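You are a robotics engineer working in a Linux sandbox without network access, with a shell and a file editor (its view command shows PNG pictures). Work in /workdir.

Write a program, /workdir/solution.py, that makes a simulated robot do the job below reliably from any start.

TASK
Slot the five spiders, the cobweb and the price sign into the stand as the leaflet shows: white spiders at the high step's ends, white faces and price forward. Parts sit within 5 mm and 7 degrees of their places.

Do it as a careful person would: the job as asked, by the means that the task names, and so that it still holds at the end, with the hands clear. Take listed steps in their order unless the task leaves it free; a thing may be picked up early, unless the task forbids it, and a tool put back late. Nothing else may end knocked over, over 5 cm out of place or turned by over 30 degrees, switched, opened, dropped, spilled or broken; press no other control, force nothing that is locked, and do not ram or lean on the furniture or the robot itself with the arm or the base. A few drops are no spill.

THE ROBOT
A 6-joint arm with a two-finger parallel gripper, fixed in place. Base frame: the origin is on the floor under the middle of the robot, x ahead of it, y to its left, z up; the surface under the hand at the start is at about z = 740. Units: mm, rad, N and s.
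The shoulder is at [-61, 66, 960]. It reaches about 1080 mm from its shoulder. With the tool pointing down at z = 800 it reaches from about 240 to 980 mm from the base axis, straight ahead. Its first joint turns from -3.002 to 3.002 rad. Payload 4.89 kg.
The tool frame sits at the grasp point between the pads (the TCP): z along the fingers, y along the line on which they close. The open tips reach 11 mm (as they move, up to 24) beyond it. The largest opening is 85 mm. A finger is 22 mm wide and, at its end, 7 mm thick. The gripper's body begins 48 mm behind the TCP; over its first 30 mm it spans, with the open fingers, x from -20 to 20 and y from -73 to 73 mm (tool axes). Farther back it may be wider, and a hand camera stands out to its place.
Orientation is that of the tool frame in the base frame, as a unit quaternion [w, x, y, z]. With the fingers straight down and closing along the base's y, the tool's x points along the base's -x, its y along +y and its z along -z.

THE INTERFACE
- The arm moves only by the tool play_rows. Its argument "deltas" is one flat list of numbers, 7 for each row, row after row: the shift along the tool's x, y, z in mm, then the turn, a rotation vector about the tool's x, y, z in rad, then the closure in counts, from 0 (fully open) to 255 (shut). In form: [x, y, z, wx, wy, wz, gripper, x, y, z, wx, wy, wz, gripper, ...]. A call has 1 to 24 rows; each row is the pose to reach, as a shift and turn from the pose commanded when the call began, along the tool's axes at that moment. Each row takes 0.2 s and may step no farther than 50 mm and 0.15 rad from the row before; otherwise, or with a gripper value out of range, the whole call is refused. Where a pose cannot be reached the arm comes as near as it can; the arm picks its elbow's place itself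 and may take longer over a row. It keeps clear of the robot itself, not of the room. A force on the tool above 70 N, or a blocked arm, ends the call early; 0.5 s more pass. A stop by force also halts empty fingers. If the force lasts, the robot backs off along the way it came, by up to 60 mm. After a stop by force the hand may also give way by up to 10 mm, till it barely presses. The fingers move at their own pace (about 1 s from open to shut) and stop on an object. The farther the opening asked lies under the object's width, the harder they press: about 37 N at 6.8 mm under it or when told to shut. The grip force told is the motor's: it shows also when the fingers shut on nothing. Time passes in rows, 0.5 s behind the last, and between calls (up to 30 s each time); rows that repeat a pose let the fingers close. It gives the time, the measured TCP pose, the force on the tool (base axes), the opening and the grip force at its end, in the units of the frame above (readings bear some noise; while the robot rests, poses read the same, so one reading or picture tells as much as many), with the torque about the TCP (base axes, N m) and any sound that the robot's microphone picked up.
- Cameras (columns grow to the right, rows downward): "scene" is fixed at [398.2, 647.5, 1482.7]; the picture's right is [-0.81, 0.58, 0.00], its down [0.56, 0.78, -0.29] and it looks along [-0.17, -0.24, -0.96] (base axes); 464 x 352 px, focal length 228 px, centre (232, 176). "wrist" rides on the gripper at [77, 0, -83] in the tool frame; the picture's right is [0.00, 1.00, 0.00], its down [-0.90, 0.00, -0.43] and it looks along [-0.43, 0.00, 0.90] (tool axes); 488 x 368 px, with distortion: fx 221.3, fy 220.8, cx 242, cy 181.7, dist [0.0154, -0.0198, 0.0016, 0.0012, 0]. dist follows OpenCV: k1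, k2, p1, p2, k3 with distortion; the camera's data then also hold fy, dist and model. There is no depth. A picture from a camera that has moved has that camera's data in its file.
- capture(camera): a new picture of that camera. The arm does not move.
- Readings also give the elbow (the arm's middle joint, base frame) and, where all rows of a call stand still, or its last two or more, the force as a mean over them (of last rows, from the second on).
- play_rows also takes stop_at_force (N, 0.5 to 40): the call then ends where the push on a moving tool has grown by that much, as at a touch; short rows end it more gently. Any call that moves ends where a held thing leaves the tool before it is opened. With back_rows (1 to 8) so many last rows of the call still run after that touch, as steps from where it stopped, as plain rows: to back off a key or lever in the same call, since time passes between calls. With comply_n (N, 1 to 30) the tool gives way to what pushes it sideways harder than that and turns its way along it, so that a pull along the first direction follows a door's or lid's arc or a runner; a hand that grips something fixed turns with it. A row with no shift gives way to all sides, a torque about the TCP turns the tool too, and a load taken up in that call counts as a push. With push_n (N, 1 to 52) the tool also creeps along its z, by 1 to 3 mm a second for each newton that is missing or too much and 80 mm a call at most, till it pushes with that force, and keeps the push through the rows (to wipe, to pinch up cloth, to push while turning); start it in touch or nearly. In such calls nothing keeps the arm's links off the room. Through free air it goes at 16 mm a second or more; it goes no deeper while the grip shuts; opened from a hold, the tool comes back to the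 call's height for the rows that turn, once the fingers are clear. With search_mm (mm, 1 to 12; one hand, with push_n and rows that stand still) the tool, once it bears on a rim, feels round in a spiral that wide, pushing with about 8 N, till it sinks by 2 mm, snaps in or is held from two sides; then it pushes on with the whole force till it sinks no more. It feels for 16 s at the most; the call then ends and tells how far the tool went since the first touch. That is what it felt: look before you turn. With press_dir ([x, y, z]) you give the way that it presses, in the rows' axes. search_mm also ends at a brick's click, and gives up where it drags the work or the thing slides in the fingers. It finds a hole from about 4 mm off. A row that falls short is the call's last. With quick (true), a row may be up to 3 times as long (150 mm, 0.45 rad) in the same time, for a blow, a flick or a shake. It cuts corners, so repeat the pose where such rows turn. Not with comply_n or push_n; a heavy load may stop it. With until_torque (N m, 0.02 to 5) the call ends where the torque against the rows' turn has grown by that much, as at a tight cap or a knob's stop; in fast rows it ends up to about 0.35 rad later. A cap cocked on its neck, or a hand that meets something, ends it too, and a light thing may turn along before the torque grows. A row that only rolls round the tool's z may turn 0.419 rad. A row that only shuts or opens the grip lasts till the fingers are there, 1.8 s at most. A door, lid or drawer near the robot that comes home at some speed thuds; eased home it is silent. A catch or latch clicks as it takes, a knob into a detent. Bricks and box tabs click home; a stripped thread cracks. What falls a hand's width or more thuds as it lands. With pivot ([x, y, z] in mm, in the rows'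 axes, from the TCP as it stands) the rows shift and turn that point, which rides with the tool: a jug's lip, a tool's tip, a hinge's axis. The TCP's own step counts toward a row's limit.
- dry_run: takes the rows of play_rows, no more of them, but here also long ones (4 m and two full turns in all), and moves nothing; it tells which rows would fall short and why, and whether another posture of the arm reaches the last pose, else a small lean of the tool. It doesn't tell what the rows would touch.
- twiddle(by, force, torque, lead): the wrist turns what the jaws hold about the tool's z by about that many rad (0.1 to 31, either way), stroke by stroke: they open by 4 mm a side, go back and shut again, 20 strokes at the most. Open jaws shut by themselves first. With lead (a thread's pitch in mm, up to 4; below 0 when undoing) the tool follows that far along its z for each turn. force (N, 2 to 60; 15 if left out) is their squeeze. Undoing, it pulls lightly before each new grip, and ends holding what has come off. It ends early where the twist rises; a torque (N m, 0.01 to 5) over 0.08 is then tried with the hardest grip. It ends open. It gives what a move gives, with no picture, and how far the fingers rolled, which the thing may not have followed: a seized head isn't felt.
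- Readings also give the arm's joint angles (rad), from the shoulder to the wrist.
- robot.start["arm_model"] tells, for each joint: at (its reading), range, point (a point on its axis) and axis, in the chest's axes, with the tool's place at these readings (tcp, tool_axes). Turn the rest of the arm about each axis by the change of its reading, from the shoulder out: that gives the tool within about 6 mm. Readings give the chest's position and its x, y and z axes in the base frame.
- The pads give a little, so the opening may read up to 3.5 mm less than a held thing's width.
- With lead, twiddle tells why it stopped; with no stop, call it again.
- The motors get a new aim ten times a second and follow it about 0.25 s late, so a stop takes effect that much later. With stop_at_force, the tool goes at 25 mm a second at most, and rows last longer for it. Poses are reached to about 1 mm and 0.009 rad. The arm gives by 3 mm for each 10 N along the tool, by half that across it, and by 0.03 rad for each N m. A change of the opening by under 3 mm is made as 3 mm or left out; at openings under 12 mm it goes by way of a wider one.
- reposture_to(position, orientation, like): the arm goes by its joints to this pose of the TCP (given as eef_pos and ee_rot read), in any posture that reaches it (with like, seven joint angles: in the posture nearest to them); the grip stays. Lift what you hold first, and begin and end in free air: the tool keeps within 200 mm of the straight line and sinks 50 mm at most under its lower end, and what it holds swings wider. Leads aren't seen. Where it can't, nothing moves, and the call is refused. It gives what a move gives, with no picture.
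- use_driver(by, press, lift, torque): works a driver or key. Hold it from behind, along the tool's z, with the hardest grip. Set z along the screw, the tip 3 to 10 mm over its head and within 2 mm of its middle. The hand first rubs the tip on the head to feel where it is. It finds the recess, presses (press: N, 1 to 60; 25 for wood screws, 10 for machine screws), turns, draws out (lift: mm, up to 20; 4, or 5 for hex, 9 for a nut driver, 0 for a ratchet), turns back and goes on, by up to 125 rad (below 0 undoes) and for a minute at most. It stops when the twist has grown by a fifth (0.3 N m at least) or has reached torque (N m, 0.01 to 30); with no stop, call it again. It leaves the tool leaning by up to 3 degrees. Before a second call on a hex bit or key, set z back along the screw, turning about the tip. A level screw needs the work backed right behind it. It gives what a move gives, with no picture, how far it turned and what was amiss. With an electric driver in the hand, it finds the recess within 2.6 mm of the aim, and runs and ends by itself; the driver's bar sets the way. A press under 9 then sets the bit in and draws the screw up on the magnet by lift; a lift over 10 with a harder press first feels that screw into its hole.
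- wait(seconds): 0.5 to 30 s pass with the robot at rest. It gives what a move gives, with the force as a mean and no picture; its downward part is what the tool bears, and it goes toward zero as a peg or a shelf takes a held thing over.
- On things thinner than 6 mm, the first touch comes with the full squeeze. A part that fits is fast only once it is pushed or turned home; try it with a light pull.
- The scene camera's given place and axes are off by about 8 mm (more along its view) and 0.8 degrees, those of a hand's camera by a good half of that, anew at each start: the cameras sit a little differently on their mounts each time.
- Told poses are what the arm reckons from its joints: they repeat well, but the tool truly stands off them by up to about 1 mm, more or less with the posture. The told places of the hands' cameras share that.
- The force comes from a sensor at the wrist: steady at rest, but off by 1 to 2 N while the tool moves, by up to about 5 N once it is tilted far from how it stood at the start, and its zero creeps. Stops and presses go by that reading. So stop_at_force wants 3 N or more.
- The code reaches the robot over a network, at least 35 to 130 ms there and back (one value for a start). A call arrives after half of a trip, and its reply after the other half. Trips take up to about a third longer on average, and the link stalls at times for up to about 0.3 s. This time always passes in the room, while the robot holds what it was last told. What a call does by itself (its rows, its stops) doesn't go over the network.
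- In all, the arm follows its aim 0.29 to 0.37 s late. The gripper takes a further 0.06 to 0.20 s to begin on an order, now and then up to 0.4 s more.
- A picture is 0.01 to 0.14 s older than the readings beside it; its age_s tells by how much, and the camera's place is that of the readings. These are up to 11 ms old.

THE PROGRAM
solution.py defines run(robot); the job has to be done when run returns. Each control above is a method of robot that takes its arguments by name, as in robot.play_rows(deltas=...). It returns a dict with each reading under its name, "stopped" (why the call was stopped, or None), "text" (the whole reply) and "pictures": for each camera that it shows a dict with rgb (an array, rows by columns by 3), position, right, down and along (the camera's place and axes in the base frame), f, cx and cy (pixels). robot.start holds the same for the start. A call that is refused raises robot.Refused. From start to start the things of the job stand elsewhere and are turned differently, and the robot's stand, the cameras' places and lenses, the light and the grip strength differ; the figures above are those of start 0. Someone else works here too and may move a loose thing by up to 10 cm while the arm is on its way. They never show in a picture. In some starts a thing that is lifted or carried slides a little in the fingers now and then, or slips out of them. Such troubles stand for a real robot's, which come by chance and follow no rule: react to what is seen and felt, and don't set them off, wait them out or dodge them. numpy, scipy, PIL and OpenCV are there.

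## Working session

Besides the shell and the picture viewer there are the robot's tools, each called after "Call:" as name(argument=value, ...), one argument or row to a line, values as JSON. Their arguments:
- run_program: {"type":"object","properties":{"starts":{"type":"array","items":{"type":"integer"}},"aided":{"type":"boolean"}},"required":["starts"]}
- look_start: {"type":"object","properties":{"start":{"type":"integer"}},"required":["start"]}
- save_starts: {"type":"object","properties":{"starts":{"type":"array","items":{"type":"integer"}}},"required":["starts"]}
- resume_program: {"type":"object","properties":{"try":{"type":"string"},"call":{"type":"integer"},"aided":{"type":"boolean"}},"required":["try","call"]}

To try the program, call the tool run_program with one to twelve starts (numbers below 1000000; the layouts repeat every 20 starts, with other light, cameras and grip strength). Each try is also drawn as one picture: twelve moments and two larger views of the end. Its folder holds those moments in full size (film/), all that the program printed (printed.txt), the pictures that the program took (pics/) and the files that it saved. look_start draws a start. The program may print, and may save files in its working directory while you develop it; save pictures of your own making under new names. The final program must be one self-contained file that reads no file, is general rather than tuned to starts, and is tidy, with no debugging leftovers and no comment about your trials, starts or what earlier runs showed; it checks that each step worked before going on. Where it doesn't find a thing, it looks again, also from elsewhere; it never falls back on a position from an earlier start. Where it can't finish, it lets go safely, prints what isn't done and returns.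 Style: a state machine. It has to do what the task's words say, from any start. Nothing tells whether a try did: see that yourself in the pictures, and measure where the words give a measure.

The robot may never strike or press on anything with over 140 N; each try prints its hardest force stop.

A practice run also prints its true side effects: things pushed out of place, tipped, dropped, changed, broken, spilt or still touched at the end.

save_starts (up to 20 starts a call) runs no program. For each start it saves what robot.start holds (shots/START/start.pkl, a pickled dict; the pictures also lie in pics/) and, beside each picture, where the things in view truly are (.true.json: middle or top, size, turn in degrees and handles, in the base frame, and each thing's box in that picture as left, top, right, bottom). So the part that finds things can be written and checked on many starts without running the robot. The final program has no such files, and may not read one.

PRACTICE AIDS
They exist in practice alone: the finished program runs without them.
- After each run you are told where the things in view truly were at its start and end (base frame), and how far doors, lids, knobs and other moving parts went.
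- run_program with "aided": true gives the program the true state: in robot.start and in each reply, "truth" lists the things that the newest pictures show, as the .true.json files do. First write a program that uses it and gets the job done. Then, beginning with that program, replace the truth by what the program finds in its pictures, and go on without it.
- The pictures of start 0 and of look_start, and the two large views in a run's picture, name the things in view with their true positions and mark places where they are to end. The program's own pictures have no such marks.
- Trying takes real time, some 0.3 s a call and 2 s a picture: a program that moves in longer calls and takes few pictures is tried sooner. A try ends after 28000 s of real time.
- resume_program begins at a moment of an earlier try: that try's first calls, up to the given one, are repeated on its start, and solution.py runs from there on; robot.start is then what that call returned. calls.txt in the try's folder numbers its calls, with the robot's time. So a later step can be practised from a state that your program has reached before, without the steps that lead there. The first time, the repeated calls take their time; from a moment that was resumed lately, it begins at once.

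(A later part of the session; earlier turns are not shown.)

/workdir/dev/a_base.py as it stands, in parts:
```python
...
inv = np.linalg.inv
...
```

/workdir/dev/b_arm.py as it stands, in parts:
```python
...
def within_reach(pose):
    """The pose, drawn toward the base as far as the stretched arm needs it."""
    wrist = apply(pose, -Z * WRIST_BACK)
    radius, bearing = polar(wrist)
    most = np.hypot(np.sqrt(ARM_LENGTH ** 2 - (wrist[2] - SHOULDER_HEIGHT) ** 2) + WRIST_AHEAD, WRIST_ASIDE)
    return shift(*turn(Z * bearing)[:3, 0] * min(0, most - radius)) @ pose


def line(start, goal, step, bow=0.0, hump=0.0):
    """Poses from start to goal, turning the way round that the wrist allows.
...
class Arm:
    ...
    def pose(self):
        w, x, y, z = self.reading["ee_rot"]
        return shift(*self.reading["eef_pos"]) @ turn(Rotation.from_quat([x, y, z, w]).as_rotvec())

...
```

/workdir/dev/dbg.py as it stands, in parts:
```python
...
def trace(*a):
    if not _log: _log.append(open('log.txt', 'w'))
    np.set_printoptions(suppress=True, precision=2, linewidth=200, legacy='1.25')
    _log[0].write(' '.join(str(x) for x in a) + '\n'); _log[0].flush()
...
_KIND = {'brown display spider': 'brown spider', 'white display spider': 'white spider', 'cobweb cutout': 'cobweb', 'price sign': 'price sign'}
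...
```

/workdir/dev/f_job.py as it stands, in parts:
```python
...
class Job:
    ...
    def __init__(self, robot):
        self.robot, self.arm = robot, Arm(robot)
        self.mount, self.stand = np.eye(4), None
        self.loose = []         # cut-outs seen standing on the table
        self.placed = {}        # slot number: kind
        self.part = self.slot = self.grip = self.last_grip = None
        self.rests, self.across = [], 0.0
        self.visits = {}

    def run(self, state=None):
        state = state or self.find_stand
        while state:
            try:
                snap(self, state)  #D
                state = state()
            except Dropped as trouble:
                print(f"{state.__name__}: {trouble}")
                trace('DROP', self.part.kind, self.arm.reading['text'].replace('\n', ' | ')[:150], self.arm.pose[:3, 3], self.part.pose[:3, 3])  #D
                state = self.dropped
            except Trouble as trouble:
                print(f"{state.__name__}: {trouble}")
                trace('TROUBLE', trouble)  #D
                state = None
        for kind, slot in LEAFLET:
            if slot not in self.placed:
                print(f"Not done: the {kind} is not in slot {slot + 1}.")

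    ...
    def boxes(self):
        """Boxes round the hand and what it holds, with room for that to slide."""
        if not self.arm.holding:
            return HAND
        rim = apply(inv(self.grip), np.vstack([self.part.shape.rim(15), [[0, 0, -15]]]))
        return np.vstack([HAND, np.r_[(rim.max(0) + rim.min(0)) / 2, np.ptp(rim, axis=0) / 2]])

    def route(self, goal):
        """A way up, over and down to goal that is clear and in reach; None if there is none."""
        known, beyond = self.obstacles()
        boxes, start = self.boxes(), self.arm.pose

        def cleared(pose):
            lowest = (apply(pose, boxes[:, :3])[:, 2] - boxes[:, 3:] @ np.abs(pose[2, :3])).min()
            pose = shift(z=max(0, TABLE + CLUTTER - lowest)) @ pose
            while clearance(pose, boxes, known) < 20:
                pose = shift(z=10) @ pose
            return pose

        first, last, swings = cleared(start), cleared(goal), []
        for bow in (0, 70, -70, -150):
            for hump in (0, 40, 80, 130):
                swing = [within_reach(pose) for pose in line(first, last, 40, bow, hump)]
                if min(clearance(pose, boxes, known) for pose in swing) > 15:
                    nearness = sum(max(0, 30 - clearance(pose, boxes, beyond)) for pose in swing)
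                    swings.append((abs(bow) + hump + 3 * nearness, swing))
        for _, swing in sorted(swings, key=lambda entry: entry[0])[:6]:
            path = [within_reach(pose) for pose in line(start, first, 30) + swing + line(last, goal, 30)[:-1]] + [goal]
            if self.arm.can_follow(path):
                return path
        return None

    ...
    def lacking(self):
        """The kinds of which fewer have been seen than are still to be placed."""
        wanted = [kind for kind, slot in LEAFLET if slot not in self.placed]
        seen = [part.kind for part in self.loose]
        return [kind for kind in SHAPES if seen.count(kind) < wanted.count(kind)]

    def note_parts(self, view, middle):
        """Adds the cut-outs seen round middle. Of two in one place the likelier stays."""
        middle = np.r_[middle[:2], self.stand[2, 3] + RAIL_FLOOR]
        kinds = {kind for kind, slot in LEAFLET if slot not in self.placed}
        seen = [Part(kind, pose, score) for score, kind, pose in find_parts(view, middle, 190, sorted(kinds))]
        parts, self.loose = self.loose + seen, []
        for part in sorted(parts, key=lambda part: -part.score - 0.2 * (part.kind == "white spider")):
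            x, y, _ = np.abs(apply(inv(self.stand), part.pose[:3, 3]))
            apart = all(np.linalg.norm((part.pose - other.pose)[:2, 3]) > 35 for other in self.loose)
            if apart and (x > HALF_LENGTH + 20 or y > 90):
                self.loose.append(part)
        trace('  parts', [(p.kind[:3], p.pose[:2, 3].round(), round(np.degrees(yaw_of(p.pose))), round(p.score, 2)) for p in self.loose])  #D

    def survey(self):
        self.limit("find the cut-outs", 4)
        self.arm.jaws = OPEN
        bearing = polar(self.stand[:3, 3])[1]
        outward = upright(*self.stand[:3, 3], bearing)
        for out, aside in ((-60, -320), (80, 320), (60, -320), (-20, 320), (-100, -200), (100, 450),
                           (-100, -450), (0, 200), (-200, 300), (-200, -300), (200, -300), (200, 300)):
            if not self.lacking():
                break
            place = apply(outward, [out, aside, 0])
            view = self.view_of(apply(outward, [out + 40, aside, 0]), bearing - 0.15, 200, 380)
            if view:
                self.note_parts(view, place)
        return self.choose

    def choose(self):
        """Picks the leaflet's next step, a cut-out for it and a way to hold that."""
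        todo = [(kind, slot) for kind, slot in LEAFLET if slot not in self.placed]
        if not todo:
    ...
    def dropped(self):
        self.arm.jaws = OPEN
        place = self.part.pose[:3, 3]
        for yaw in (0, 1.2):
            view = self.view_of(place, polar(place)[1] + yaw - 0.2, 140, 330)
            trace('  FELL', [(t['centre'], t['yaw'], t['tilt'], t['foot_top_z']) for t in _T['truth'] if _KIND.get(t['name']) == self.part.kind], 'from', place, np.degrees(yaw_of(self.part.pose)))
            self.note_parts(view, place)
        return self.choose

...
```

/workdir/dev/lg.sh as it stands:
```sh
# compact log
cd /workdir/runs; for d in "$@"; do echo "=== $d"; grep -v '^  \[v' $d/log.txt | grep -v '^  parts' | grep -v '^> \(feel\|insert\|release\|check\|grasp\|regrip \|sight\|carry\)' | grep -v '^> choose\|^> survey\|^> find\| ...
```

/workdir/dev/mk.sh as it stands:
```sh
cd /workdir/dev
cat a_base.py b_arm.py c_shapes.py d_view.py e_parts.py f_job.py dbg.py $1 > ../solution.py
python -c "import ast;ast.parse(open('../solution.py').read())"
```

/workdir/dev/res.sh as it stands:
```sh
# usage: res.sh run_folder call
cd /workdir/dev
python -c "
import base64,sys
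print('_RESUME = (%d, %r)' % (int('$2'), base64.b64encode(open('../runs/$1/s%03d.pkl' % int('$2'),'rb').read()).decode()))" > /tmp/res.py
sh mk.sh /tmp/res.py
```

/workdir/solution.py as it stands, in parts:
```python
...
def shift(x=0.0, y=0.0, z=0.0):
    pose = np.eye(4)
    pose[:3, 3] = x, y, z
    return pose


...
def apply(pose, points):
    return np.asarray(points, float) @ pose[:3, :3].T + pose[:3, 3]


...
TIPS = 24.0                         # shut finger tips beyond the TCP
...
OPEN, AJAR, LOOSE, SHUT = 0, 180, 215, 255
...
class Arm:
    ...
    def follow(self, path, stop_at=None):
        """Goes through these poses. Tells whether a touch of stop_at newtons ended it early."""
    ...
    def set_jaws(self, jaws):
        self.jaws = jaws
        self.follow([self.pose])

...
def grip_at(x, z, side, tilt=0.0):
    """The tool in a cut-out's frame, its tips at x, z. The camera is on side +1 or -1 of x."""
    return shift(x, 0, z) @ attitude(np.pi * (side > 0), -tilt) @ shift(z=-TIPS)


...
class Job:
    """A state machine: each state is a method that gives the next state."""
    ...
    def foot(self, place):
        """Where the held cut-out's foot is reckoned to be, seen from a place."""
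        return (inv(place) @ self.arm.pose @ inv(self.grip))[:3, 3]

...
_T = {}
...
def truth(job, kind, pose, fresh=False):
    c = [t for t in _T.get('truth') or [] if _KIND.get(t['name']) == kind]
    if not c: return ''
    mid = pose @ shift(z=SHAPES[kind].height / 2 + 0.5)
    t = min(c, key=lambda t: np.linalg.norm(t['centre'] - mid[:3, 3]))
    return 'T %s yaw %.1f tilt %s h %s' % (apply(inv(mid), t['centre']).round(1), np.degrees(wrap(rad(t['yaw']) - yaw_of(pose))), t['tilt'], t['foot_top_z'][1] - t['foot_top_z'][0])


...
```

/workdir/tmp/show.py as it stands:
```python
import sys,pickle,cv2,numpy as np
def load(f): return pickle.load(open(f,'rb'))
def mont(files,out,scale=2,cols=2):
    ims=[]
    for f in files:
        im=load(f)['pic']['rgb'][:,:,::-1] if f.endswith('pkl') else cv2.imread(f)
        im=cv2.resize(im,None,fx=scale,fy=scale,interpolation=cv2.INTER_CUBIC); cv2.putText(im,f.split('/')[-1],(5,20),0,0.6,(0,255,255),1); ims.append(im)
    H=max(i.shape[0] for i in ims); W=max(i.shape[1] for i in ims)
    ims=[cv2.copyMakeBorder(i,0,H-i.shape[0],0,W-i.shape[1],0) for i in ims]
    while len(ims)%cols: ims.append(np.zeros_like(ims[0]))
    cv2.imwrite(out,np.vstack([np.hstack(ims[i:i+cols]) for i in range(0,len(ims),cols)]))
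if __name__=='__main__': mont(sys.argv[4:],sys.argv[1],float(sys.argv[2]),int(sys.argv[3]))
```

```bash
cd /workdir; for d in runs/021_start*; do echo == $d; grep -h 'DROP\|FELL\|TROUBLE\|regrip_beside\|no route\|!!' $d/log.txt | cut -c1-330; grep 'feel early' $d/log.txt | awk '{printf "%s ", $3}'; echo; grep -c peck $d/log.txt; done
```

```text
== runs/021_start10
DROP brown spider clock: 161.9 | eef_pos: [395.4, 519.9, 937.4] | ee_rot: [-0.001, -0.682, 0.731, 0.001] | wrist_force: [-0.9, -0.8, 0.1] | torque: [0.14, -0.17, 0.0] | [395.4 519.9 937.4] [395.74 520.28 754.25]
  FELL [([395.0, 519.0, 803.0], -94.0, 90, [753.0, 852.0]), ([456.0, -189.0, 803.0], -71.0, 90, [753.0, 852.0]), ([569.0, -150.0, 803.0], -71.0, 90, [753.0, 852.0])] from [395.74 520.28 754.25] -94.00594818960259
  FELL [([395.0, 519.0, 803.0], -94.0, 90, [753.0, 852.0]), ([456.0, -189.0, 803.0], -71.0, 90, [753.0, 852.0]), ([569.0, -150.0, 803.0], -71.0, 90, [753.0, 852.0])] from [395.74 520.28 754.25] -94.00594818960259
DROP brown spider clock: 197.1 | eef_pos: [395.4, 520.3, 948.3] | ee_rot: [0.002, -0.683, 0.73, -0.001] | wrist_force: [-0.9, -1.2, 0.1] | torque: [0.15, -0.14, 0.0] |  [395.4 520.3 948.3] [395.81 520.39 754.25]
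  FELL [([426.0, 517.0, 798.0], -94.0, 50, [759.0, 837.0]), ([456.0, -189.0, 803.0], -71.0, 90, [753.0, 852.0]), ([569.0, -150.0, 803.0], -71.0, 90, [753.0, 852.0])] from [395.81 520.39 754.25] -94.01216509280738
  FELL [([426.0, 517.0, 798.0], -94.0, 50, [759.0, 837.0]), ([456.0, -189.0, 803.0], -71.0, 90, [753.0, 852.0]), ([569.0, -150.0, 803.0], -71.0, 90, [753.0, 852.0])] from [395.81 520.39 754.25] -94.01216509280738
DROP white spider clock: 421.6 | eef_pos: [512.2, -168.7, 947.9] | ee_rot: [-0.001, 0.815, -0.579, 0.0] | wrist_force: [-0.5, -0.7, 0.2] | torque: [0.1, -0.08, -0.04] | [ 512.2 -168.7  947.9] [ 513.24 -168.89  754.25]
  FELL [([457.0, 515.0, 803.0], -94.0, 88, [753.0, 852.0]), ([483.0, -179.0, 798.0], -71.0, 130, [760.0, 837.0])] from [ 513.24 -168.89  754.25] -70.78732887847872
  FELL [([457.0, 515.0, 803.0], -94.0, 88, [753.0, 852.0]), ([483.0, -179.0, 798.0], -71.0, 130, [760.0, 837.0])] from [ 513.24 -168.89  754.25] -70.78732887847872
TROUBLE too many tries to find the cut-outs
0.2 6.8 -0.2 -0.35 -0.08 
2
== runs/021_start11
> regrip_beside 1 t 288.5 call 172
> regrip_beside 1 t 339.6 call 216
> regrip_beside 1 t 389.4 call 259
> regrip_beside 1 t 435.7 call 298
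> regrip_beside 1 t 482.4 call 338
TROUBLE too many tries to slot the cut-out in
4.8 -0.1 0.1 0.27 -0.11 0.06 0.12 0.2 0.0 0.13 
41
== runs/021_start13
0.3 0.1 0.13 -0.12 0.1 -0.1 -0.2 0.1 -0.3 -0.1 -0.2 0.1 
8
== runs/021_start16
DROP cobweb clock: 75.0 | eef_pos: [155.7, 636.3, 1023.2] | ee_rot: [-0.002, 0.918, -0.397, -0.001] | wrist_force: [0.1, 0.1, -0.2] | torque: [-0.02, 0.01, 0.0] | [ 155.7  636.3 1023.2] [142.81 690.36 753.71]
  FELL [([260.0, 612.0, 741.0], -155.0, 0, [740.0, 743.0])] from [142.81 690.36 753.71] -48.032319243306745
  FELL [([260.0, 612.0, 741.0], -155.0, 0, [740.0, 743.0])] from [142.81 690.36 753.71] -48.032319243306745
  no route [array([ 395.13,   -3.59, 1040.85]), array([439.72,  46.13, 999.47]), array([ 350.84,  -52.98, 1027.46]), array([479.73,  90.74, 957.69])]
  no route [array([ 395.13,   -3.59, 1040.85]), array([439.72,  46.13, 999.47]), array([ 350.84,  -52.98, 1027.46]), array([479.73,  90.74, 957.69])]
TROUBLE too many tries to find the cut-outs

0
== runs/021_start2
DROP white spider clock: 214.8 | eef_pos: [156.9, 830.6, 942.2] | ee_rot: [0.0, 0.934, -0.356, 0.002] | wrist_force: [0.3, 0.2, 0.8] | torque: [-0.04, 0.04, -0.01] | fi [156.9 830.6 942.2] [156.73 830.9  753.42]
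  FELL [([193.0, 872.0, 763.0], -42.0, 0, [761.0, 765.0]), ([647.0, 357.0, 803.0], -45.0, 90, [753.0, 852.0])] from [156.73 830.9  753.42] -41.61043116409135
  FELL [([193.0, 872.0, 763.0], -42.0, 0, [761.0, 765.0]), ([647.0, 357.0, 803.0], -45.0, 90, [753.0, 852.0])] from [156.73 830.9  753.42] -41.61043116409135
DROP white spider clock: 253.6 | eef_pos: [332.1, 621.3, 979.8] | ee_rot: [0.002, 0.952, -0.307, 0.002] | wrist_force: [0.3, 0.2, 0.7] | torque: [0.0, 0.06, 0.0] | fing [332.1 621.3 979.8] [647.62 356.24 753.42]
  FELL [([193.0, 872.0, 763.0], -42.0, 0, [761.0, 765.0]), ([436.0, 536.0, 811.0], -38.0, 90, [739.0, 883.0])] from [647.62 356.24 753.42] -44.7382896909707
  FELL [([193.0, 872.0, 763.0], -42.0, 0, [761.0, 765.0]), ([436.0, 536.0, 811.0], -38.0, 90, [739.0, 883.0])] from [647.62 356.24 753.42] -44.7382896909707
TROUBLE too many tries to find the cut-outs
0.1 0.0 -0.57 0.2 
2
== runs/021_start9
  no route [array([174.23, 318.57, 939.73]), array([174.23, 318.57, 939.73])]
-0.0 0.0 -0.01 -0.21 0.0 0.2 0.2 0.3 -0.0 0.05 0.1 -0.1 
7
```

```bash
cd /workdir; F=$(for r in 021_start10 021_start16 021_start2; do grep -B1 'FELL' runs/$r/log.txt | grep '\[v' | tr -d ' []' | sed "s#.*#runs/$r/&.pkl#"; done); echo $F; python tmp/show.py tmp/a.png 0.75 4 $F; ls runs | tr '\n' ' '; for d in runs/01[0-5]*; do echo $d $(grep -ci 'left the tool' $d/log.txt $d/printed.txt 2>/dev/null| cut -d: -f2); done | tr '\n' ';'
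```

```text
runs/021_start10/v017.pkl runs/021_start10/v018.pkl runs/021_start10/v020.pkl runs/021_start10/v021.pkl runs/021_start10/v043.pkl runs/021_start10/v044.pkl runs/021_start16/v010.pkl runs/021_start16/v011.pkl runs/021_start2/v023.pkl runs/021_start2/v024.pkl runs/021_start2/v026.pkl runs/021_start2/v027.pkl
002_start1 003_start16 004_start16 005_start16 006_start16 007_start0 007_start1 007_start16 007_start2 007_start3 007_start4 008_start0 008_start16 008_start2 008_start3 008_start5 008_start6 008_start7 008_start8 009_start0 009_start1 009_start2 009_start3 009_start4 009_start5 009_start6 009_start7 009_start8 009_start9 010_start0 011_start0 012_start0 013_start0 014_start1 015_start1 016_start1 017_start1 018_start1 019_start0 019_start1 020_start0 020_start2 020_start3 020_start6 021_start10 021_start11 021_start13 021_start16 021_start2 021_start9 runs/010_start0 0 0;runs/011_start0 0 0;runs/012_start0 0 0;runs/013_start0 0 0;runs/014_start1 0 0;runs/015_start1 0 0;
```

View /workdir/tmp/a.png

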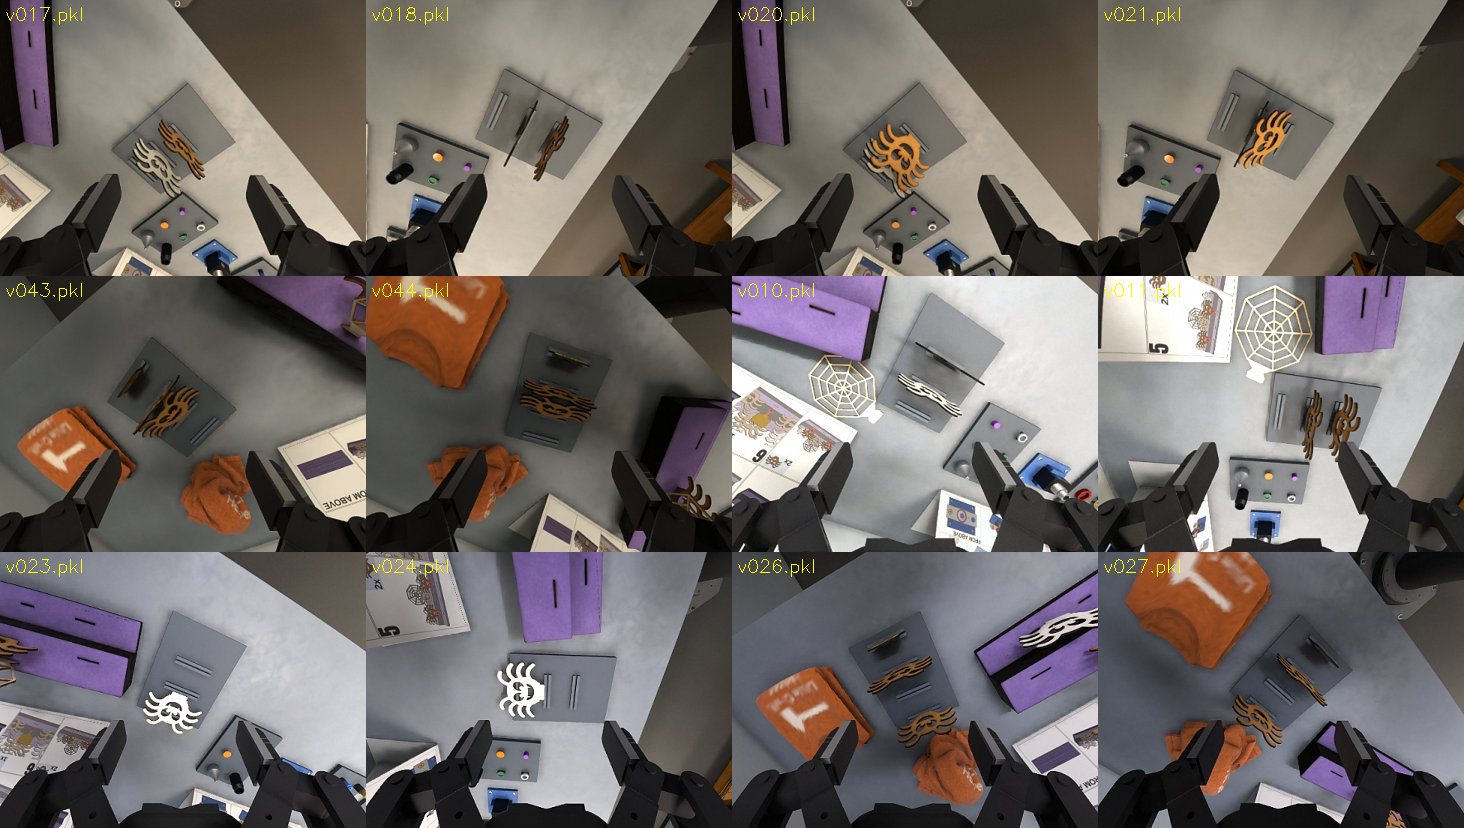

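```bash
cd /workdir; ls runs/008_start0 runs/007_start0; for d in runs/00[3-8]* runs/01[0-3]*; do echo $d $(cat $d/log.txt $d/printed.txt 2>/dev/null| grep -ci 'left the tool\|drop\|lost') $(wc -l < $d/calls.txt); done | tr '\n' ';'; echo; tail -45 runs/008_start0/solution.py | cut -c1-220; cat runs/008_start0/log.txt runs/008_start0/printed.txt | cut -c1-200 | head -40
```

```text
runs/007_start0:
calls.txt
end.pkl
film
film.png
pics
pre.pkl
printed.txt
solution.py
up.pkl

runs/008_start0:
calls.txt
film
film.png
log.txt
pics
pre.pkl
printed.txt
solution.py
runs/003_start16 0 43;runs/004_start16 0 46;runs/005_start16 0 29;runs/006_start16 0 43;runs/007_start0 0 43;runs/007_start1 0 43;runs/007_start16 0 43;runs/007_start2 4 43;runs/007_start3 2 43;runs/007_start4 0 43;runs/008_start0 0 67;runs/008_start16 0 67;runs/008_start2 0 67;runs/008_start3 0 67;runs/008_start5 0 67;runs/008_start6 0 67;runs/008_start7 0 67;runs/008_start8 0 67;runs/010_start0 0 80;runs/011_start0 0 50;runs/012_start0 0 23;runs/013_start0 0 39;
        return r
def frame(c,yaw):
    y=np.radians(yaw); X=np.array([np.cos(y),np.sin(y),0]); Y=np.array([-np.sin(y),np.cos(y),0])
    return lambda x,yy,z: np.array([c[0],c[1],740.])+X*x+Y*yy+np.array([0,0,z])
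def rep(a,tag,p=None,R=None):
    l=a.last; p0,R0=a.pose()
    print(tag,l['eef_pos'],'err',None if p is None else (p0-p).round(2),None if R is None else Rot.from_matrix(R0@R.T).as_rotvec().round(4),'F',l['wrist_force'],'T',l['torque'],'gap',l['finger_gap'],l['gripper_force'],l[
def run(robot):
    a=Arm(robot)
    T=robot.start['truth']
    sg=[t for t in T if t['name']=='price sign'][0]; st=[t for t in T if 'stand' in t['name']][0]
    yaw=sg['yaw']; B=frame(sg['centre'],yaw); R=down(np.radians(yaw))
    a.go([*a.pose()[0][:2],1080],R)
    out=open('log.txt','w'); prev=[None]
    def log(tag,name,snap=False):
        T=(a.snap(tag) if snap else a.last)['truth']; p,Rr=a.pose()
        c=[t for t in T if name in t['name']]
        if not c: return
        t=min(c,key=lambda t:np.linalg.norm(np.array(t['centre'])-p))
        d=att(angles(Rr)[0]).T@(np.array(t['centre'])-p)
        if prev[0] is None or np.linalg.norm(d-prev[0])>2.2:
            print(name,tag,a.last['clock'],d.round(1),t['tilt'],t['foot_top_z'][1]-t['foot_top_z'][0],a.last['finger_gap'],file=out,flush=True); prev[0]=d
        return a.last['finger_gap']>1
    for name,x,y,z,tilt in [('white',0,120,46,0),('brown',38,60,58,-60),('price',0,0,25,0)]:
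        R=att(np.radians(yaw),np.radians(tilt)); R2=att(np.radians(yaw+(60 if tilt==0 else 20)),np.radians(tilt))
        p=B(x,y,13+z)-R[:,2]*24; prev[0]=None
        a.go(p+[0,0,130],R,grip=170); a.snap('pre'); a.go(p-R[:,2]*50,R)
        a.go(p,R,step=20)
        a.grip=255; a.rows([0]*6+[255]); log('shut',name)
        a.go(p+[0,0,15],R,step=5); log('lift',name)
        a.go(p+[0,0,150],R); log('up',name)
        q=np.array([*st['centre'][:2],1000])
        for i in range(3):
            a.go(q,R2)
            if not log('there',name): break
            a.rows([[0]*6+[255]]*15)
            if not log('rest',name): break
            a.go(p+[0,0,150],R)
            if not log('back',name): break
        print('end',a.last['clock'],file=out,flush=True)
        a.go(p+[0,0,150],R); a.go(p+[0,0,30],R); a.go(p-[0,0,1],R,stop_at_force=3); a.grip=200; a.rows([0]*6+[200]); a.go(p-R[:,2]*50,R); a.go(p+[0,0,150],R)
import builtins
_p=builtins.print
def print(*a,**k):
    if 'file' in k: _p(*a,**k)
white shut 10.0 [-0.3  0.  20.3] 90 99.0 2.9
white back 22.1 [-0.2 -0.1 32.7] 90 100.0 3.2
end 40.1
brown shut 54.7 [58.8  0.1 20. ] 90 99.0 2.9
brown there 70.3 [58.1  0.4 22.5] 90 103.0 2.9
end 86.2
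price shut 101.9 [-0.1  0.2 20.2] 90 58.0 2.9
end 131.7
```

```bash
cd /workdir; for s in 2 3 6 16; do echo == $s; cat runs/008_start$s/log.txt | cut -c1-100; done; for s in 2 3; do grep -i 'left the\|drop\|lost' runs/007_start$s/printed.txt | cut -c1-250; done; tail -28 runs/007_start2/solution.py | cut -c1-200; grep -n 'def go' -A12 runs/008_start0/solution.py | cut -c1-200
```

```text
== 2
white shut 8.2 [ 0.4 -0.4 19.7] 90 99.0 2.9
white back 22.4 [ 0.3 -0.7 26.3] 90 99.0 3.2
white there 25.1 [ 0.1 -0.2 32.7] 90 100.0 3.2
white there 34.4 [-0.4  0.1 41. ] 90 103.0 3.2
white back 40.9 [ 0.   0.  48.1] 89 102.0 2.9
end 40.9
brown shut 54.9 [59.2 -0.9 20.1] 90 99.0 2.9
brown there 60.7 [57.9 -0.3 27.3] 90 115.0 2.9
end 86.9
price shut 102.2 [-0.2  0.2 20.2] 90 57.0 2.9
end 133.1
== 3
white shut 7.5 [ 0.4  0.  19.7] 90 99.0 2.7
white back 36.7 [ 0.2 -0.1 24.7] 90 100.0 3.1
end 36.7
brown shut 50.5 [59.2 -0.4 20.1] 90 99.0 2.7
brown back 80.5 [ 49.  119.9 170.4] 90 99.0 0.0
end 80.5
price shut 95.1 [-0.5  0.5 19.2] 90 57.0 2.7
price there 100.5 [-0.9  0.  25.7] 90 58.0 2.7
price back 124.1 [-0.7 -0.3 32.3] 90 58.0 2.7
end 124.1
== 6
white shut 8.3 [-0.6 -0.4 20.2] 90 99.0 2.7
end 38.3
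brown shut 54.0 [58.   0.8 19.6] 90 99.0 2.7
end 86.5
price shut 102.4 [ 0.  -0.1 19.7] 90 57.0 2.7
price back 115.3 [ 0.1 -0.3 25.2] 90 57.0 2.7
end 134.9
== 16
white shut 8.6 [-0.6 -0.8 20.7] 90 99.0 2.7
white there 22.4 [-0.4  0.1 27.8] 90 99.0 3.1
end 37.0
brown shut 51.4 [58.6 -0.2 20.1] 90 99.0 2.7
end 81.1
price shut 96.0 [ 0.   0.  19.8] 90 57.0 2.7
price lift 97.5 [ 0.2  0.2 28.5] 90 57.0 2.7
end 125.1
stopped in row 7: the held thing left the tool; the commanded pose is now the measured one
there 13.2 [ -75.7 -103.6  239.3] 176 10.0 0.0 19.8 stopped in row 7: the held thing left the tool; the commanded pose is now the measured one
stopped in row 10: the held thing left the tool; the commanded pose is now the measured one
there 61.9 [  6.4  64.2 194.7] 0 3.0 0.0 20.3 stopped in row 10: the held thing left the tool; the commanded pose is now the measured one
stopped in row 9: the held thing left the tool; the commanded pose is now the measured one
there 24.6 [-49.  -17.7 239.5] 21 53.0 0.0 27.9 stopped in row 9: the held thing left the tool; the commanded pose is now the measured one
    print(tag,l['eef_pos'],'err',None if p is None else (p0-p).round(2),None if R is None else Rot.from_matrix(R0@R.T).as_rotvec().round(4),'F',l['wrist_force'],'T',l['torque'],'gap',l['finger_gap'],l
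def run(robot):
    a=Arm(robot)
    T=robot.start['truth']
    sg=[t for t in T if t['name']=='price sign'][0]; st=[t for t in T if 'stand' in t['name']][0]
    yaw=sg['yaw']; B=frame(sg['centre'],yaw); R=down(np.radians(yaw))
    a.go([*a.pose()[0][:2],1080],R)
    def log(tag,name,snap=False):
        T=(a.snap(tag) if snap else a.last)['truth']; p,Rr=a.pose()
        c=[t for t in T if name in t['name']]
        if not c: print(tag,'none'); return
        t=min(c,key=lambda t:np.linalg.norm(np.array(t['centre'])-p))
        print(tag,a.last['clock'],(Rr.T@(np.array(t['centre'])-p)).round(1),t['tilt'],t['foot_top_z'][1]-t['foot_top_z'][0],a.last['finger_gap'],a.last['gripper_force'],a.last['stopped'] or '')
    for name,y,z in [('white',120,66),('price',0,43)]:
        p=B(0,y,13+z+24)
        a.go(p+[0,0,130],R,grip=170); a.snap('pre')
        a.go(p,R,step=20); log('at',name)
        a.grip=255; a.rows([0]*6+[255]); log('shut',name)
        a.go(p+[0,0,15],R,step=5); log('lift',name)
        a.go(p+[0,0,150],R); log('up',name,True)
        q=np.array([*st['centre'][:2],1000])
        for i in range(3):
            a.go(q,down(np.radians(yaw+60))); log('there',name)
            a.go(q-[0,0,60],down(np.radians(yaw+60))); log('low',name)
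            a.go(p+[0,0,150],R); log('back',name)
        log('end',name,True)
        a.go(p+[0,0,25],R); a.go(p+[0,0,-1],R,stop_at_force=3); log('down',name)
        a.grip=200; a.rows([0]*6+[200]); a.go(p+[0,0,130],R)
21:    def go(s,p,R,grip=None,step=40,astep=0.13,**k):
22-        if grip is not None: s.grip=grip
23-        p=np.array(p,float)
24-        for _ in range(6):
25-            p0,R0=s.pose(); a0=angles(R0); a1=angles(R)
26-            az=lambda p: np.arctan2(p[1],p[0]-60)-np.arcsin(11/np.hypot(p[1],p[0]-60))
27-            a0[0]=az(p0)+wrap(a0[0]-az(p0)); a1[0]=az(p)+wrap(a1[0]-az(p))
28-            n=max(1,int(np.ceil(max(np.linalg.norm(p-p0)/step,np.linalg.norm(a1-a0)/astep))))
29-            m=min(n,24)
30-            s.rows([list(R0.T@(p-p0)*i/n)+list(Rot.from_matrix(R0.T@att(*(a0+(a1-a0)*i/n))).as_rotvec())+[s.grip] for i in range(1,m+1)],**k)
31-            if s.last['stopped'] or 'out of reach' in s.last['text']: print('stopped',s.last['text']); break
32-            if m==n: break
33-        return s.last
```

```bash
cd /workdir; W=150 sh dev/lg.sh 021_start11 | head -42; grep seated runs/021_start9/log.txt | cut -c1-150; grep -h END runs/021_start9/log.txt runs/021_start13/log.txt | sed 's/yaw//g;s/h [0-9.]*//g'
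```

```text
=== 021_start11
cal 5 29 0.13 [4.048323398686721, 0.2638590289569292, -2.0664036485074555, 0.0031066150967233564, -0.008307873153602655, -0.0038319653847901374, 559.5
 chose cobweb [265.88 721.65] [ 0. 0. 108.] [180. -0. 0.] roll [-1.54 -1.85 -1.85]
 sight 0.66 [ 0.12 3.88 -0. 1.67 -0. -0.1 ] T [ 0.2 0.2 -0.6] yaw 0.1 tilt 92 h 165.0
 stand [-0.52 0.5 0. 0. 0. 0.02] [5, 6, 0, 4]
 feel early 4.8 band [-0.53 -0.15] tips [ 0.36 0. 113.28] T [ 0.5 -0.6 -0.6] yaw 0.4 
 feel early -0.1 band [0.17 0.08] tips [ -0.72 0. 107.48] T [ 1.8 -0.1 -0.6] yaw 0.4 
 peck [-0. 0.] [-0.1 0.92 -3.2 ] [0.7 0.56 0.3 ]
 push [ 0.43 0.61 -9.99] [1.19 1.08 5.8 ]
 seated 0 0.6 [ 0.56 -0. 0.37 -0.4 0.3 0. ] T [ 1.6 1.3 -0.8] yaw -0.4 
 chose brown spider [210.48 618.51] [-37. 0. 46.] [180. -60. 0.] roll [-1.53 -1.87 -1.42]
 sight 0.93 [-0.29 0.01 0. -0.09 0. -0.21] T [ 1.4 1.1 -0.1] yaw 0.4 
 stand [ 0.44 -0.36 0. 0. 0. -0.06] [5, 1, 2]
 feel early 0.1 band [-0.18 -0.93] tips [-0.12 0. 37.78] T [ 0.8 -0.1 -0.1] yaw -0.1 
 feel early 0.27 band [-16.16 -0.03] tips [-37.1 0. 45.49] T [-22.8 -0.3 1.9] yaw -0.2 
 feel early -0.11 band None tips [-37.38 0. 45.61] T [-10.2 0. 1.9] yaw -0.2 
 feel early 0.06 band None tips [-37.38 0. 45.67] T [-10.7 -0. 1.9] yaw -0.5 
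 peck [0. 0.] [-0.33 0.64 -0.15] [-0.06 0.08 0.8 ]
 peck [ 0.6 -0.2] [ 0.38 -0.08 -0.15] [ 0.55 -0.2 0.8 ]
 peck [-1. -0.4] [-0.87 0.13 -0.31] [0.09 0.84 1.1 ]
 peck [1.4 0.4] [ 1.38 0.05 -0.15] [0.08 0.06 0.7 ]
 peck [-0.2 -1.2] [-0.02 -0.7 -0.16] [ 0.05 -0.22 1.2 ]
 peck [-1.6 -0.4] [-2.31 0.16 -0.08] [0.25 0.33 0.8 ]
 peck [1. 1.6] [ 0.46 1.85 -0.06] [ 0.2 -0.09 1.2 ]
 peck [-1.2 -1.4] [-1.45 -0.57 0.04] [0.17 0.27 0.6 ]
> regrip_beside 1 t 288.5 call 172
 feel early 0.12 band None tips [-36.51 0. 45.71] T [-10.8 0.1 1.8] yaw 0.5 
 peck [0. 0.] [0.17 0.03 0. ] [ 0.78 -0.02 1. ]
 peck [-1. 0.] [-1.29 0.19 0.09] [0.08 0.06 0.9 ]
 peck [ 1. -0.2] [ 0.72 -0.73 -0.07] [-0.23 0.45 1. ]
 peck [0.8 1. ] [ 1.03 1.54 -0.12] [ 0.27 -0.17 0.7 ]
 peck [-0.8 -0.8] [-0.59 -0.7 0.11] [0.52 0.16 1.3 ]
 peck [1.8 0. ] [ 1.68 0.3 -0.07] [-0.19 -0.41 1.1 ]
 peck [-0.4 1.2] [-0.19 1.46 0.28] [-0.12 0.16 0.9 ]
 peck [-2.2 -0.4] [-3.06 0.29 -0.28] [0.11 0.34 1.6 ]
> regrip_beside 1 t 339.6 call 216
 feel early 0.2 band None tips [-36.48 0. 45.74] T [-10.3 0.2 1.9] yaw -0.3 
 peck [0. 0.] [-0.21 1.64 0.09] [0.23 0.19 0.9 ]
 peck [0. 0.] [-0.34 -0.56 -0.12] [-0.3 -0.11 1.1 ]
 peck [0.8 0.2] [1.04 0.46 0.13] [-0.06 0.72 1.1 ]
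 peck [-0.8 0.2] [-1.06 1.51 -0.17] [ 0.56 -0.06 1.1 ]
 peck [-0.8 0. ] [-1.04 0.46 0.16] [0.36 0.03 1.1 ]
  seated 0 0.43 [0.13 0.03 2.52 1.56 0.07 0.  ] T [-0.  -2.3 -0.7] yaw 0.3 tilt 92 h 165.0
  seated 1 0.88 [ 0.26 -0.    0.82 -0.22  0.02  0.  ] T [ 0.  -0.4 -0.2] yaw 0.3 tilt 90 h 99.0
  seated 2 0.44 [-0.22 -0.   -0.69  0.12  0.37 -0.  ] T [-0.3  0.4 -0.2] yaw 0.4 tilt 90 h 99.0
  seated 3 0.64 [-1.02 -0.    0.37  0.24  0.15 -0.  ] T [-0.9 -0.4 -0.2] yaw 0.3 tilt 90 h 99.0
  seated 4 0.21 [ 4.62 -0.   -4.91 -2.79 -2.41  0.04] T [-0.8 -0.2 -0.2] yaw 0.2 tilt 90 h 99.0
  seated 5 0.83 [-0.44 -0.    1.3  -0.15  0.2  -0.  ] T [-0.5 -0.5 -0.2] yaw 0.3 tilt 90 h 99.0
  seated 6 0.9 [-0.8   0.01  2.16 -0.41  0.68 -0.  ] T [-0.6  0.1 -0.7] yaw 0.3 tilt 90 h 57.0
END [(0, 'T [-0.9 -3.2 -0.7]  0.3 tilt 92 '), (1, 'T [ 0.   1.7 -0.2]  0.3 tilt 88 '), (2, 'T [-0.1  0.5 -0.2]  0.3 tilt 90 '), (3, 'T [ 0.5 -0.1 -0.2]  0.3 tilt 90 '), (4, 'T [-0.2 -0.4 -0.2]  0.3 tilt 90 '), (5, 'T [ 0.  -0.2 -0.2]  0.3 tilt 90 '), (6, 'T [-0.6  0.1 -0.7]  0.3 tilt 90 ')]
END [(0, 'T [ 0.   1.3 -0.5]  0.3 tilt 90 '), (1, 'T [ 0.3  0.8 -0. ]  0.3 tilt 90 '), (2, 'T [ 0.2  0.8 -0. ]  0.3 tilt 90 '), (3, 'T [ 0.3  0.9 -0. ]  0.3 tilt 90 '), (4, 'T [ 0.6  0.8 -0. ]  0.3 tilt 90 '), (5, 'T [-0.   1.3 -0. ]  0.3 tilt 90 '), (6, 'T [-0.8  0.8 -0.5]  0.3 tilt 90 ')]
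```

```bash
cd /workdir/dev; python - <<'E'
s=open('f_job.py').read()
s=s.replace("boxes, start = self.boxes(), self.arm.pose\n","boxes, start = self.boxes(), self.arm.pose\n        step = 12 if self.arm.holding else 40\n")
s=s.replace("line(first, last, 40, bow, hump)","line(first, last, 40, bow, hump)")
s=s.replace("swings.append((abs(bow) + hump + 3 * nearness, swing))","swings.append((abs(bow) + hump + 3 * nearness, bow, hump))")
s=s.replace('''        for _, swing in sorted(swings, key=lambda entry: entry[0])[:6]:
            path = [within_reach(pose) for pose in line(start, first, 30) + swing + line(last, goal, 30)[:-1]] + [goal]
''','''        for _, bow, hump in sorted(swings)[:6]:
            path = line(start, first, step) + line(first, last, max(step, 20), bow, hump) + line(last, goal, step)
            path = [within_reach(pose) for pose in path[:-1]] + [goal]
''')
s=s.replace('''            self.note_parts(view, place)
        return self.choose

    def finish''','''            self.note_parts(view, place)
        if self.part.kind in self.lacking():
            self.skipped.append(self.slot); trace('SKIP')
        return self.choose

    def finish''')
s=s.replace("if slot not in self.placed]","if slot not in self.placed and slot not in self.skipped]").replace("if slot not in self.placed}","if slot not in self.placed and slot not in self.skipped}")
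s=s.replace("        self.visits = {}\n","        self.visits = {}\n        self.skipped = []\n")
s=s.replace("self.arm.reading['text'].replace('\\n', ' | ')[:150], self.arm.pose[:3, 3], self.part.pose[:3, 3])","state.__name__, self.arm.reading['clock'], 'moved', (self.arm.pose @ inv(self.grip) - self.part.pose)[:3, 3])")
s=s.replace("if _KIND.get(t['name']) == self.part.kind]","if _KIND.get(t['name']) == self.part.kind and (t['tilt'] not in range(86, 95) or np.linalg.norm(t['centre'][:2] - place[:2]) < 20)]")
open('f_job.py','w').write(s)
E
sh mk.sh
cat > st.sh <<'E'
cd /workdir; for d in runs/$1_start*; do echo == $d; grep -h 'DROP\|FELL\|SKIP\|TROUBLE\|regrip_beside\|no route\|!!' $d/log.txt | uniq | cut -c1-${W:-200}; echo -n 'early: '; grep 'feel early' $d/log.txt | awk '{printf "%.0f ", $3}'; echo picks $(grep -c '> carry' $d/log.txt) pecks $(grep -c peck $d/log.txt) placed $(grep -c released $d/log.txt); done
E
```

```text
(no output)
```

Call:
run_program(
  starts=[2,10,3,6],
  aided=true,
)

```text
start 2: the program ran to its end; ended at 556 s after 353 calls; force stops 0; side effects: none; picture: runs/022_start2/film.png
truly, at the start (base frame, mm): stepped display stand middle [395.0, 618.0, 772.0], turned -34.0 degrees; brown display spider middle [116.0, 786.0, 803.0], turned -42.0 degrees; brown display spider middle [605.0, 314.0, 803.0], turned -45.0 degrees; brown display spider middle [690.0, 399.0, 803.0], turned -45.0 degrees; white display spider middle [156.0, 831.0, 803.0], turned -42.0 degrees; white display spider middle [647.0, 357.0, 803.0], turned -45.0 degrees; cobweb cutout middle [194.0, 874.0, 836.0], turned -42.0 degrees; price sign middle [563.0, 272.0, 782.0], turned -45.0 degrees; spider and price board middle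 [626.0, 336.0, 751.0], turned -45.0 degrees; folded orange t-shirt middle [788.0, 173.0, 771.0], turned -44.0 degrees; folded orange t-shirt middle [792.0, 183.0, 750.0], turned -46.0 degrees
truly, at the end (base frame, mm): stepped display stand middle [395.0, 618.0, 772.0], turned -34.0 degrees; brown display spider middle [284.0, 642.0, 799.0], turned -34.0 degrees; brown display spider middle [459.0, 524.0, 799.0], turned -34.0 degrees; brown display spider middle [404.0, 631.0, 844.0], turned -34.0 degrees; white display spider middle [289.0, 707.0, 844.0], turned -34.0 degrees; white display spider middle [517.0, 552.0, 844.0], turned -34.0 degrees; cobweb cutout middle [425.0, 662.0, 877.0], turned -34.0 degrees; price sign middle [371.0, 583.0, 778.0], turned -35.0 degrees; spider and cobweb board middle [136.0, 809.0, 751.0], turned -42.0 degrees; spider and price board middle [627.0, 336.0, 751.0], turned -45.0 degrees; spider leaflet middle [578.0, 843.0, 873.0], turned -31.0 degrees
carry: it slipped out of the fingers
carry: it slipped out of the fingers

start 10: the program ran to its end; ended at 516 s after 337 calls; force stops 0; side effects: none; picture: runs/022_start10/film.png
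truly, at the start (base frame, mm): stepped display stand middle [476.0, 168.0, 772.0], turned -147.0 degrees; brown display spider middle [395.0, 519.0, 803.0], turned -94.0 degrees; brown display spider middle [456.0, -189.0, 803.0], turned -71.0 degrees; brown display spider middle [569.0, -150.0, 803.0], turned -71.0 degrees; white display spider middle [455.0, 515.0, 803.0], turned -94.0 degrees; white display spider middle [512.0, -169.0, 803.0], turned -71.0 degrees; cobweb cutout middle [513.0, 511.0, 836.0], turned -94.0 degrees; price sign middle [399.0, -208.0, 782.0], turned -71.0 degrees; spider leaflet middle [816.0, 175.0, 873.0], turned -95.0 degrees; spider and price board middle [484.0, -179.0, 751.0], turned -71.0 degrees; orange t-shirt middle [748.0, -210.0, 772.0], its own corners (two of the hem, then the upper outer ends) [[669.0, -215.0, 741.0], [741.0, -206.0, 741.0], [797.0, -309.0, 741.0], [693.0, -134.0, 741.0]], the middle of its top edge [832.0, -233.0, 745.0], 21% lying open
truly, at the end (base frame, mm): stepped display stand middle [476.0, 168.0, 772.0], turned -147.0 degrees; brown display spider middle [484.0, 156.0, 844.0], turned -147.0 degrees; brown display spider middle [365.0, 146.0, 799.0], turned -147.0 degrees; brown display spider middle [541.0, 261.0, 799.0], turned -147.0 degrees; white display spider middle [599.0, 232.0, 844.0], turned -147.0 degrees; white display spider middle [368.0, 81.0, 844.0], turned -147.0 degrees; cobweb cutout middle [505.0, 123.0, 877.0], turned -147.0 degrees; price sign middle [453.0, 204.0, 778.0], turned -147.0 degrees; spider and cobweb board middle [426.0, 517.0, 751.0], turned -94.0 degrees; spider leaflet middle [816.0, 175.0, 873.0], turned -95.0 degrees

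start 3: the program ran to its end; ended at 521 s after 378 calls; force stops 0; side effects: none; picture: runs/022_start3/film.png
truly, at the start (base frame, mm): stepped display stand middle [335.0, 406.0, 772.0], turned 42.0 degrees; brown display spider middle [22.0, 604.0, 803.0], turned -41.0 degrees; brown display spider middle [526.0, 149.0, 803.0], turned -42.0 degrees; brown display spider middle [606.0, 239.0, 803.0], turned -42.0 degrees; white display spider middle [61.0, 649.0, 803.0], turned -41.0 degrees; white display spider middle [566.0, 194.0, 803.0], turned -42.0 degrees; cobweb cutout middle [99.0, 693.0, 836.0], turned -41.0 degrees; price sign middle [486.0, 105.0, 782.0], turned -42.0 degrees; spider and price board middle [546.0, 172.0, 751.0], turned -42.0 degrees; folded orange t-shirt middle [753.0, -3.0, 771.0], turned -44.0 degrees; folded orange t-shirt middle [757.0, 7.0, 750.0], turned -46.0 degrees; orange t-shirt middle [784.0, 345.0, 772.0], its own corners (two of the hem, then the upper outer ends) [[731.0, 285.0, 741.0], [776.0, 343.0, 741.0], [888.0, 310.0, 741.0], [691.0, 360.0, 741.0]], the middle of its top edge [859.0, 388.0, 745.0], 21% lying open
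truly, at the end (base frame, mm): stepped display stand middle [335.0, 406.0, 772.0], turned 42.0 degrees; brown display spider middle [441.0, 445.0, 799.0], turned 42.0 degrees; brown display spider middle [285.0, 305.0, 799.0], turned 42.0 degrees; brown display spider middle [324.0, 418.0, 844.0], turned 42.0 degrees; white display spider middle [428.0, 510.0, 844.0], turned 42.0 degrees; white display spider middle [222.0, 325.0, 844.0], turned 42.0 degrees; cobweb cutout middle [299.0, 447.0, 877.0], turned 42.0 degrees; price sign middle [363.0, 375.0, 778.0], turned 42.0 degrees; spider and price board middle [546.0, 172.0, 751.0], turned -42.0 degrees; spider leaflet middle [598.0, 676.0, 873.0], turned -51.0 degrees; orange t-shirt middle [784.0, 345.0, 772.0], its own corners (two of the hem, then the upper outer ends) [[731.0, 285.0, 741.0], [776.0, 343.0, 741.0], [888.0, 310.0, 741.0], [691.0, 360.0, 741.0]], the middle of its top edge [859.0, 388.0, 745.0], 21% lying open
the white spider is not seated
the white spider is not seated
carry: it slipped out of the fingers

start 6: the program ran to its end; ended at 497 s after 315 calls; force stops 0; side effects: none; picture: runs/022_start6/film.png
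truly, at the start (base frame, mm): stepped display stand middle [510.0, 456.0, 772.0], turned -48.0 degrees; brown display spider middle [227.0, 631.0, 803.0], turned -32.0 degrees; brown display spider middle [663.0, 117.0, 803.0], turned -44.0 degrees; brown display spider middle [747.0, 203.0, 803.0], turned -44.0 degrees; white display spider middle [259.0, 681.0, 803.0], turned -32.0 degrees; white display spider middle [705.0, 160.0, 803.0], turned -44.0 degrees; cobweb cutout middle [290.0, 730.0, 836.0], turned -32.0 degrees; price sign middle [621.0, 74.0, 782.0], turned -44.0 degrees; spider and price board middle [684.0, 138.0, 751.0], turned -44.0 degrees
truly, at the end (base frame, mm): stepped display stand middle [510.0, 456.0, 772.0], turned -48.0 degrees; brown display spider middle [408.0, 506.0, 799.0], turned -48.0 degrees; brown display spider middle [548.0, 349.0, 799.0], turned -49.0 degrees; brown display spider middle [520.0, 465.0, 844.0], turned -48.0 degrees; white display spider middle [429.0, 568.0, 844.0], turned -48.0 degrees; white display spider middle [612.0, 362.0, 844.0], turned -49.0 degrees; cobweb cutout middle [550.0, 492.0, 877.0], turned -48.0 degrees; price sign middle [478.0, 428.0, 778.0], turned -49.0 degrees; spider and cobweb board middle [244.0, 657.0, 751.0], turned -33.0 degrees; spider and price board middle [685.0, 140.0, 751.0], turned -44.0 degrees; spider leaflet middle [745.0, 660.0, 873.0], turned -32.0 degrees
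```

```bash
cd /workdir; sh dev/st.sh 022
```

```text
== runs/022_start10
early: -0 14 0 -0 -0 -0 5 0 6 0 0 0 -0 14 -0 0 picks 7 pecks 9 placed 7
== runs/022_start2
DROP brown spider carry 162.6 moved [-0.1 -0.1 73.6]
  FELL [([117.0, 787.0, 803.0], -42.0, 88, [753.0, 852.0])] from [116.34 785.64 753.69] -41.61163829483649
DROP white spider carry 313.7 moved [-16.71  18.4  140.3 ]
  FELL [([646.0, 356.0, 803.0], -45.0, 92, [753.0, 852.0])] from [647.8  356.37 753.69] -44.87170781758959
early: 0 0 -0 0 31 0 0 0 0 7 0 -0 0 0 picks 9 pecks 7 placed 7
== runs/022_start3
DROP brown spider carry 289.3 moved [ 0.6   0.29 71.  ]
  FELL [([526.0, 150.0, 803.0], -42.0, 90, [753.0, 852.0])] from [526.04 148.34 752.67] -42.00273194026296
> regrip_beside 5 t 442.3 call 317
early: 0 3 -0 -0 0 0 0 6 -0 0 7 -0 0 0 0 0 picks 8 pecks 15 placed 7
== runs/022_start6
early: 33 0 -0 0 -0 0 0 -0 0 5 0 -0 0 0 picks 7 pecks 7 placed 7
```

```bash
cd /workdir/dev; grep -n '> regrip 1\|> insert 1' ../runs/021_start11/log.txt | head -3; cat > e_swing.py <<'E'

def exp(self):
    arm, rest = self.arm, self.rest()
    def T(tag):
        _T['truth'] = arm.reading['truth']
        return tag + ' ' + truth(self, 'brown spider', standing).replace('yaw', '').replace('tilt', '')
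    x, y, _ = self.foot(rest); standing = rest @ shift(x, y)
    side = -np.sign(apply(self.last_grip, Z * TIPS)[0])
    deep = grip_at(0, 40, side)
    for jaws in (215, 215, 215, 238, 238, 238, 190, 190, 190):
        out = [jaws]
        for g in (self.last_grip, deep):
            arm.set_jaws(jaws); arm.follow([arm.pose] * 2); out.append(T('open %.1f' % arm.reading['finger_gap']))
            arm.follow([pose @ shift(z=-TIPS) for pose in line(arm.pose @ shift(z=TIPS), standing @ g @ shift(z=TIPS), 6)])
            out.append(T('swung'))
            arm.set_jaws(SHUT)
        trace(*out)
Job.regrip = exp
E
N=$(grep '> regrip 1' ../runs/021_start11/log.txt | head -1 | awk '{print $NF}'); echo $N; sh res.sh 021_start11 $N; cat e_swing.py >> ../solution.py
```

```text
68:> regrip 1 t 226.1 call 121
73:> regrip 1 t 235.1 call 128
81:> insert 1 t 251.1 call 140
121
```

Call:
resume_program(
  try="runs/021_start11",
  call=121,
  aided=true,
)

```text
start 11: the program ran to its end; ended at 338 s after 69 calls; force stops 0; side effects: sp brown0 is still touched; picture: runs/023_start11/film.png
truly, at the start (base frame, mm): stepped display stand middle [561.0, 499.0, 772.0], turned -39.0 degrees; brown display spider middle [212.0, 619.0, 803.0], turned -28.0 degrees; brown display spider middle [742.0, 184.0, 803.0], turned -39.0 degrees; brown display spider middle [818.0, 278.0, 803.0], turned -39.0 degrees; white display spider middle [240.0, 672.0, 803.0], turned -28.0 degrees; white display spider middle [780.0, 231.0, 803.0], turned -39.0 degrees; cobweb cutout middle [267.0, 723.0, 836.0], turned -28.0 degrees; price sign middle [705.0, 138.0, 782.0], turned -39.0 degrees; spider and cobweb board middle [226.0, 645.0, 751.0], turned -28.0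 degrees
truly, at the end (base frame, mm): stepped display stand middle [561.0, 499.0, 772.0], turned -39.0 degrees; brown display spider middle [514.0, 454.0, 788.0], turned -39.0 degrees; brown display spider middle [742.0, 184.0, 803.0], turned -39.0 degrees; brown display spider middle [818.0, 278.0, 803.0], turned -39.0 degrees; white display spider middle [240.0, 671.0, 803.0], turned -29.0 degrees; white display spider middle [780.0, 231.0, 803.0], turned -39.0 degrees; cobweb cutout middle [595.0, 541.0, 877.0], turned -39.0 degrees; price sign middle [705.0, 138.0, 782.0], turned -39.0 degrees; spider and cobweb board middle [225.0, 645.0, 751.0], turned -29.0 degrees; spider leaflet middle [774.0, 677.0, 873.0], turned -63.0 degrees; spider and price board middle [761.0, 208.0, 751.0], turned -39.0 degrees
exp: the arm fell short
Not done: the brown spider is not in slot 2.
Not done: the white spider is not in slot 3.
Not done: the white spider is not in slot 4.
Not done: the brown spider is not in slot 5.
Not done: the brown spider is not in slot 6.
Not done: the price sign is not in slot 7.
```

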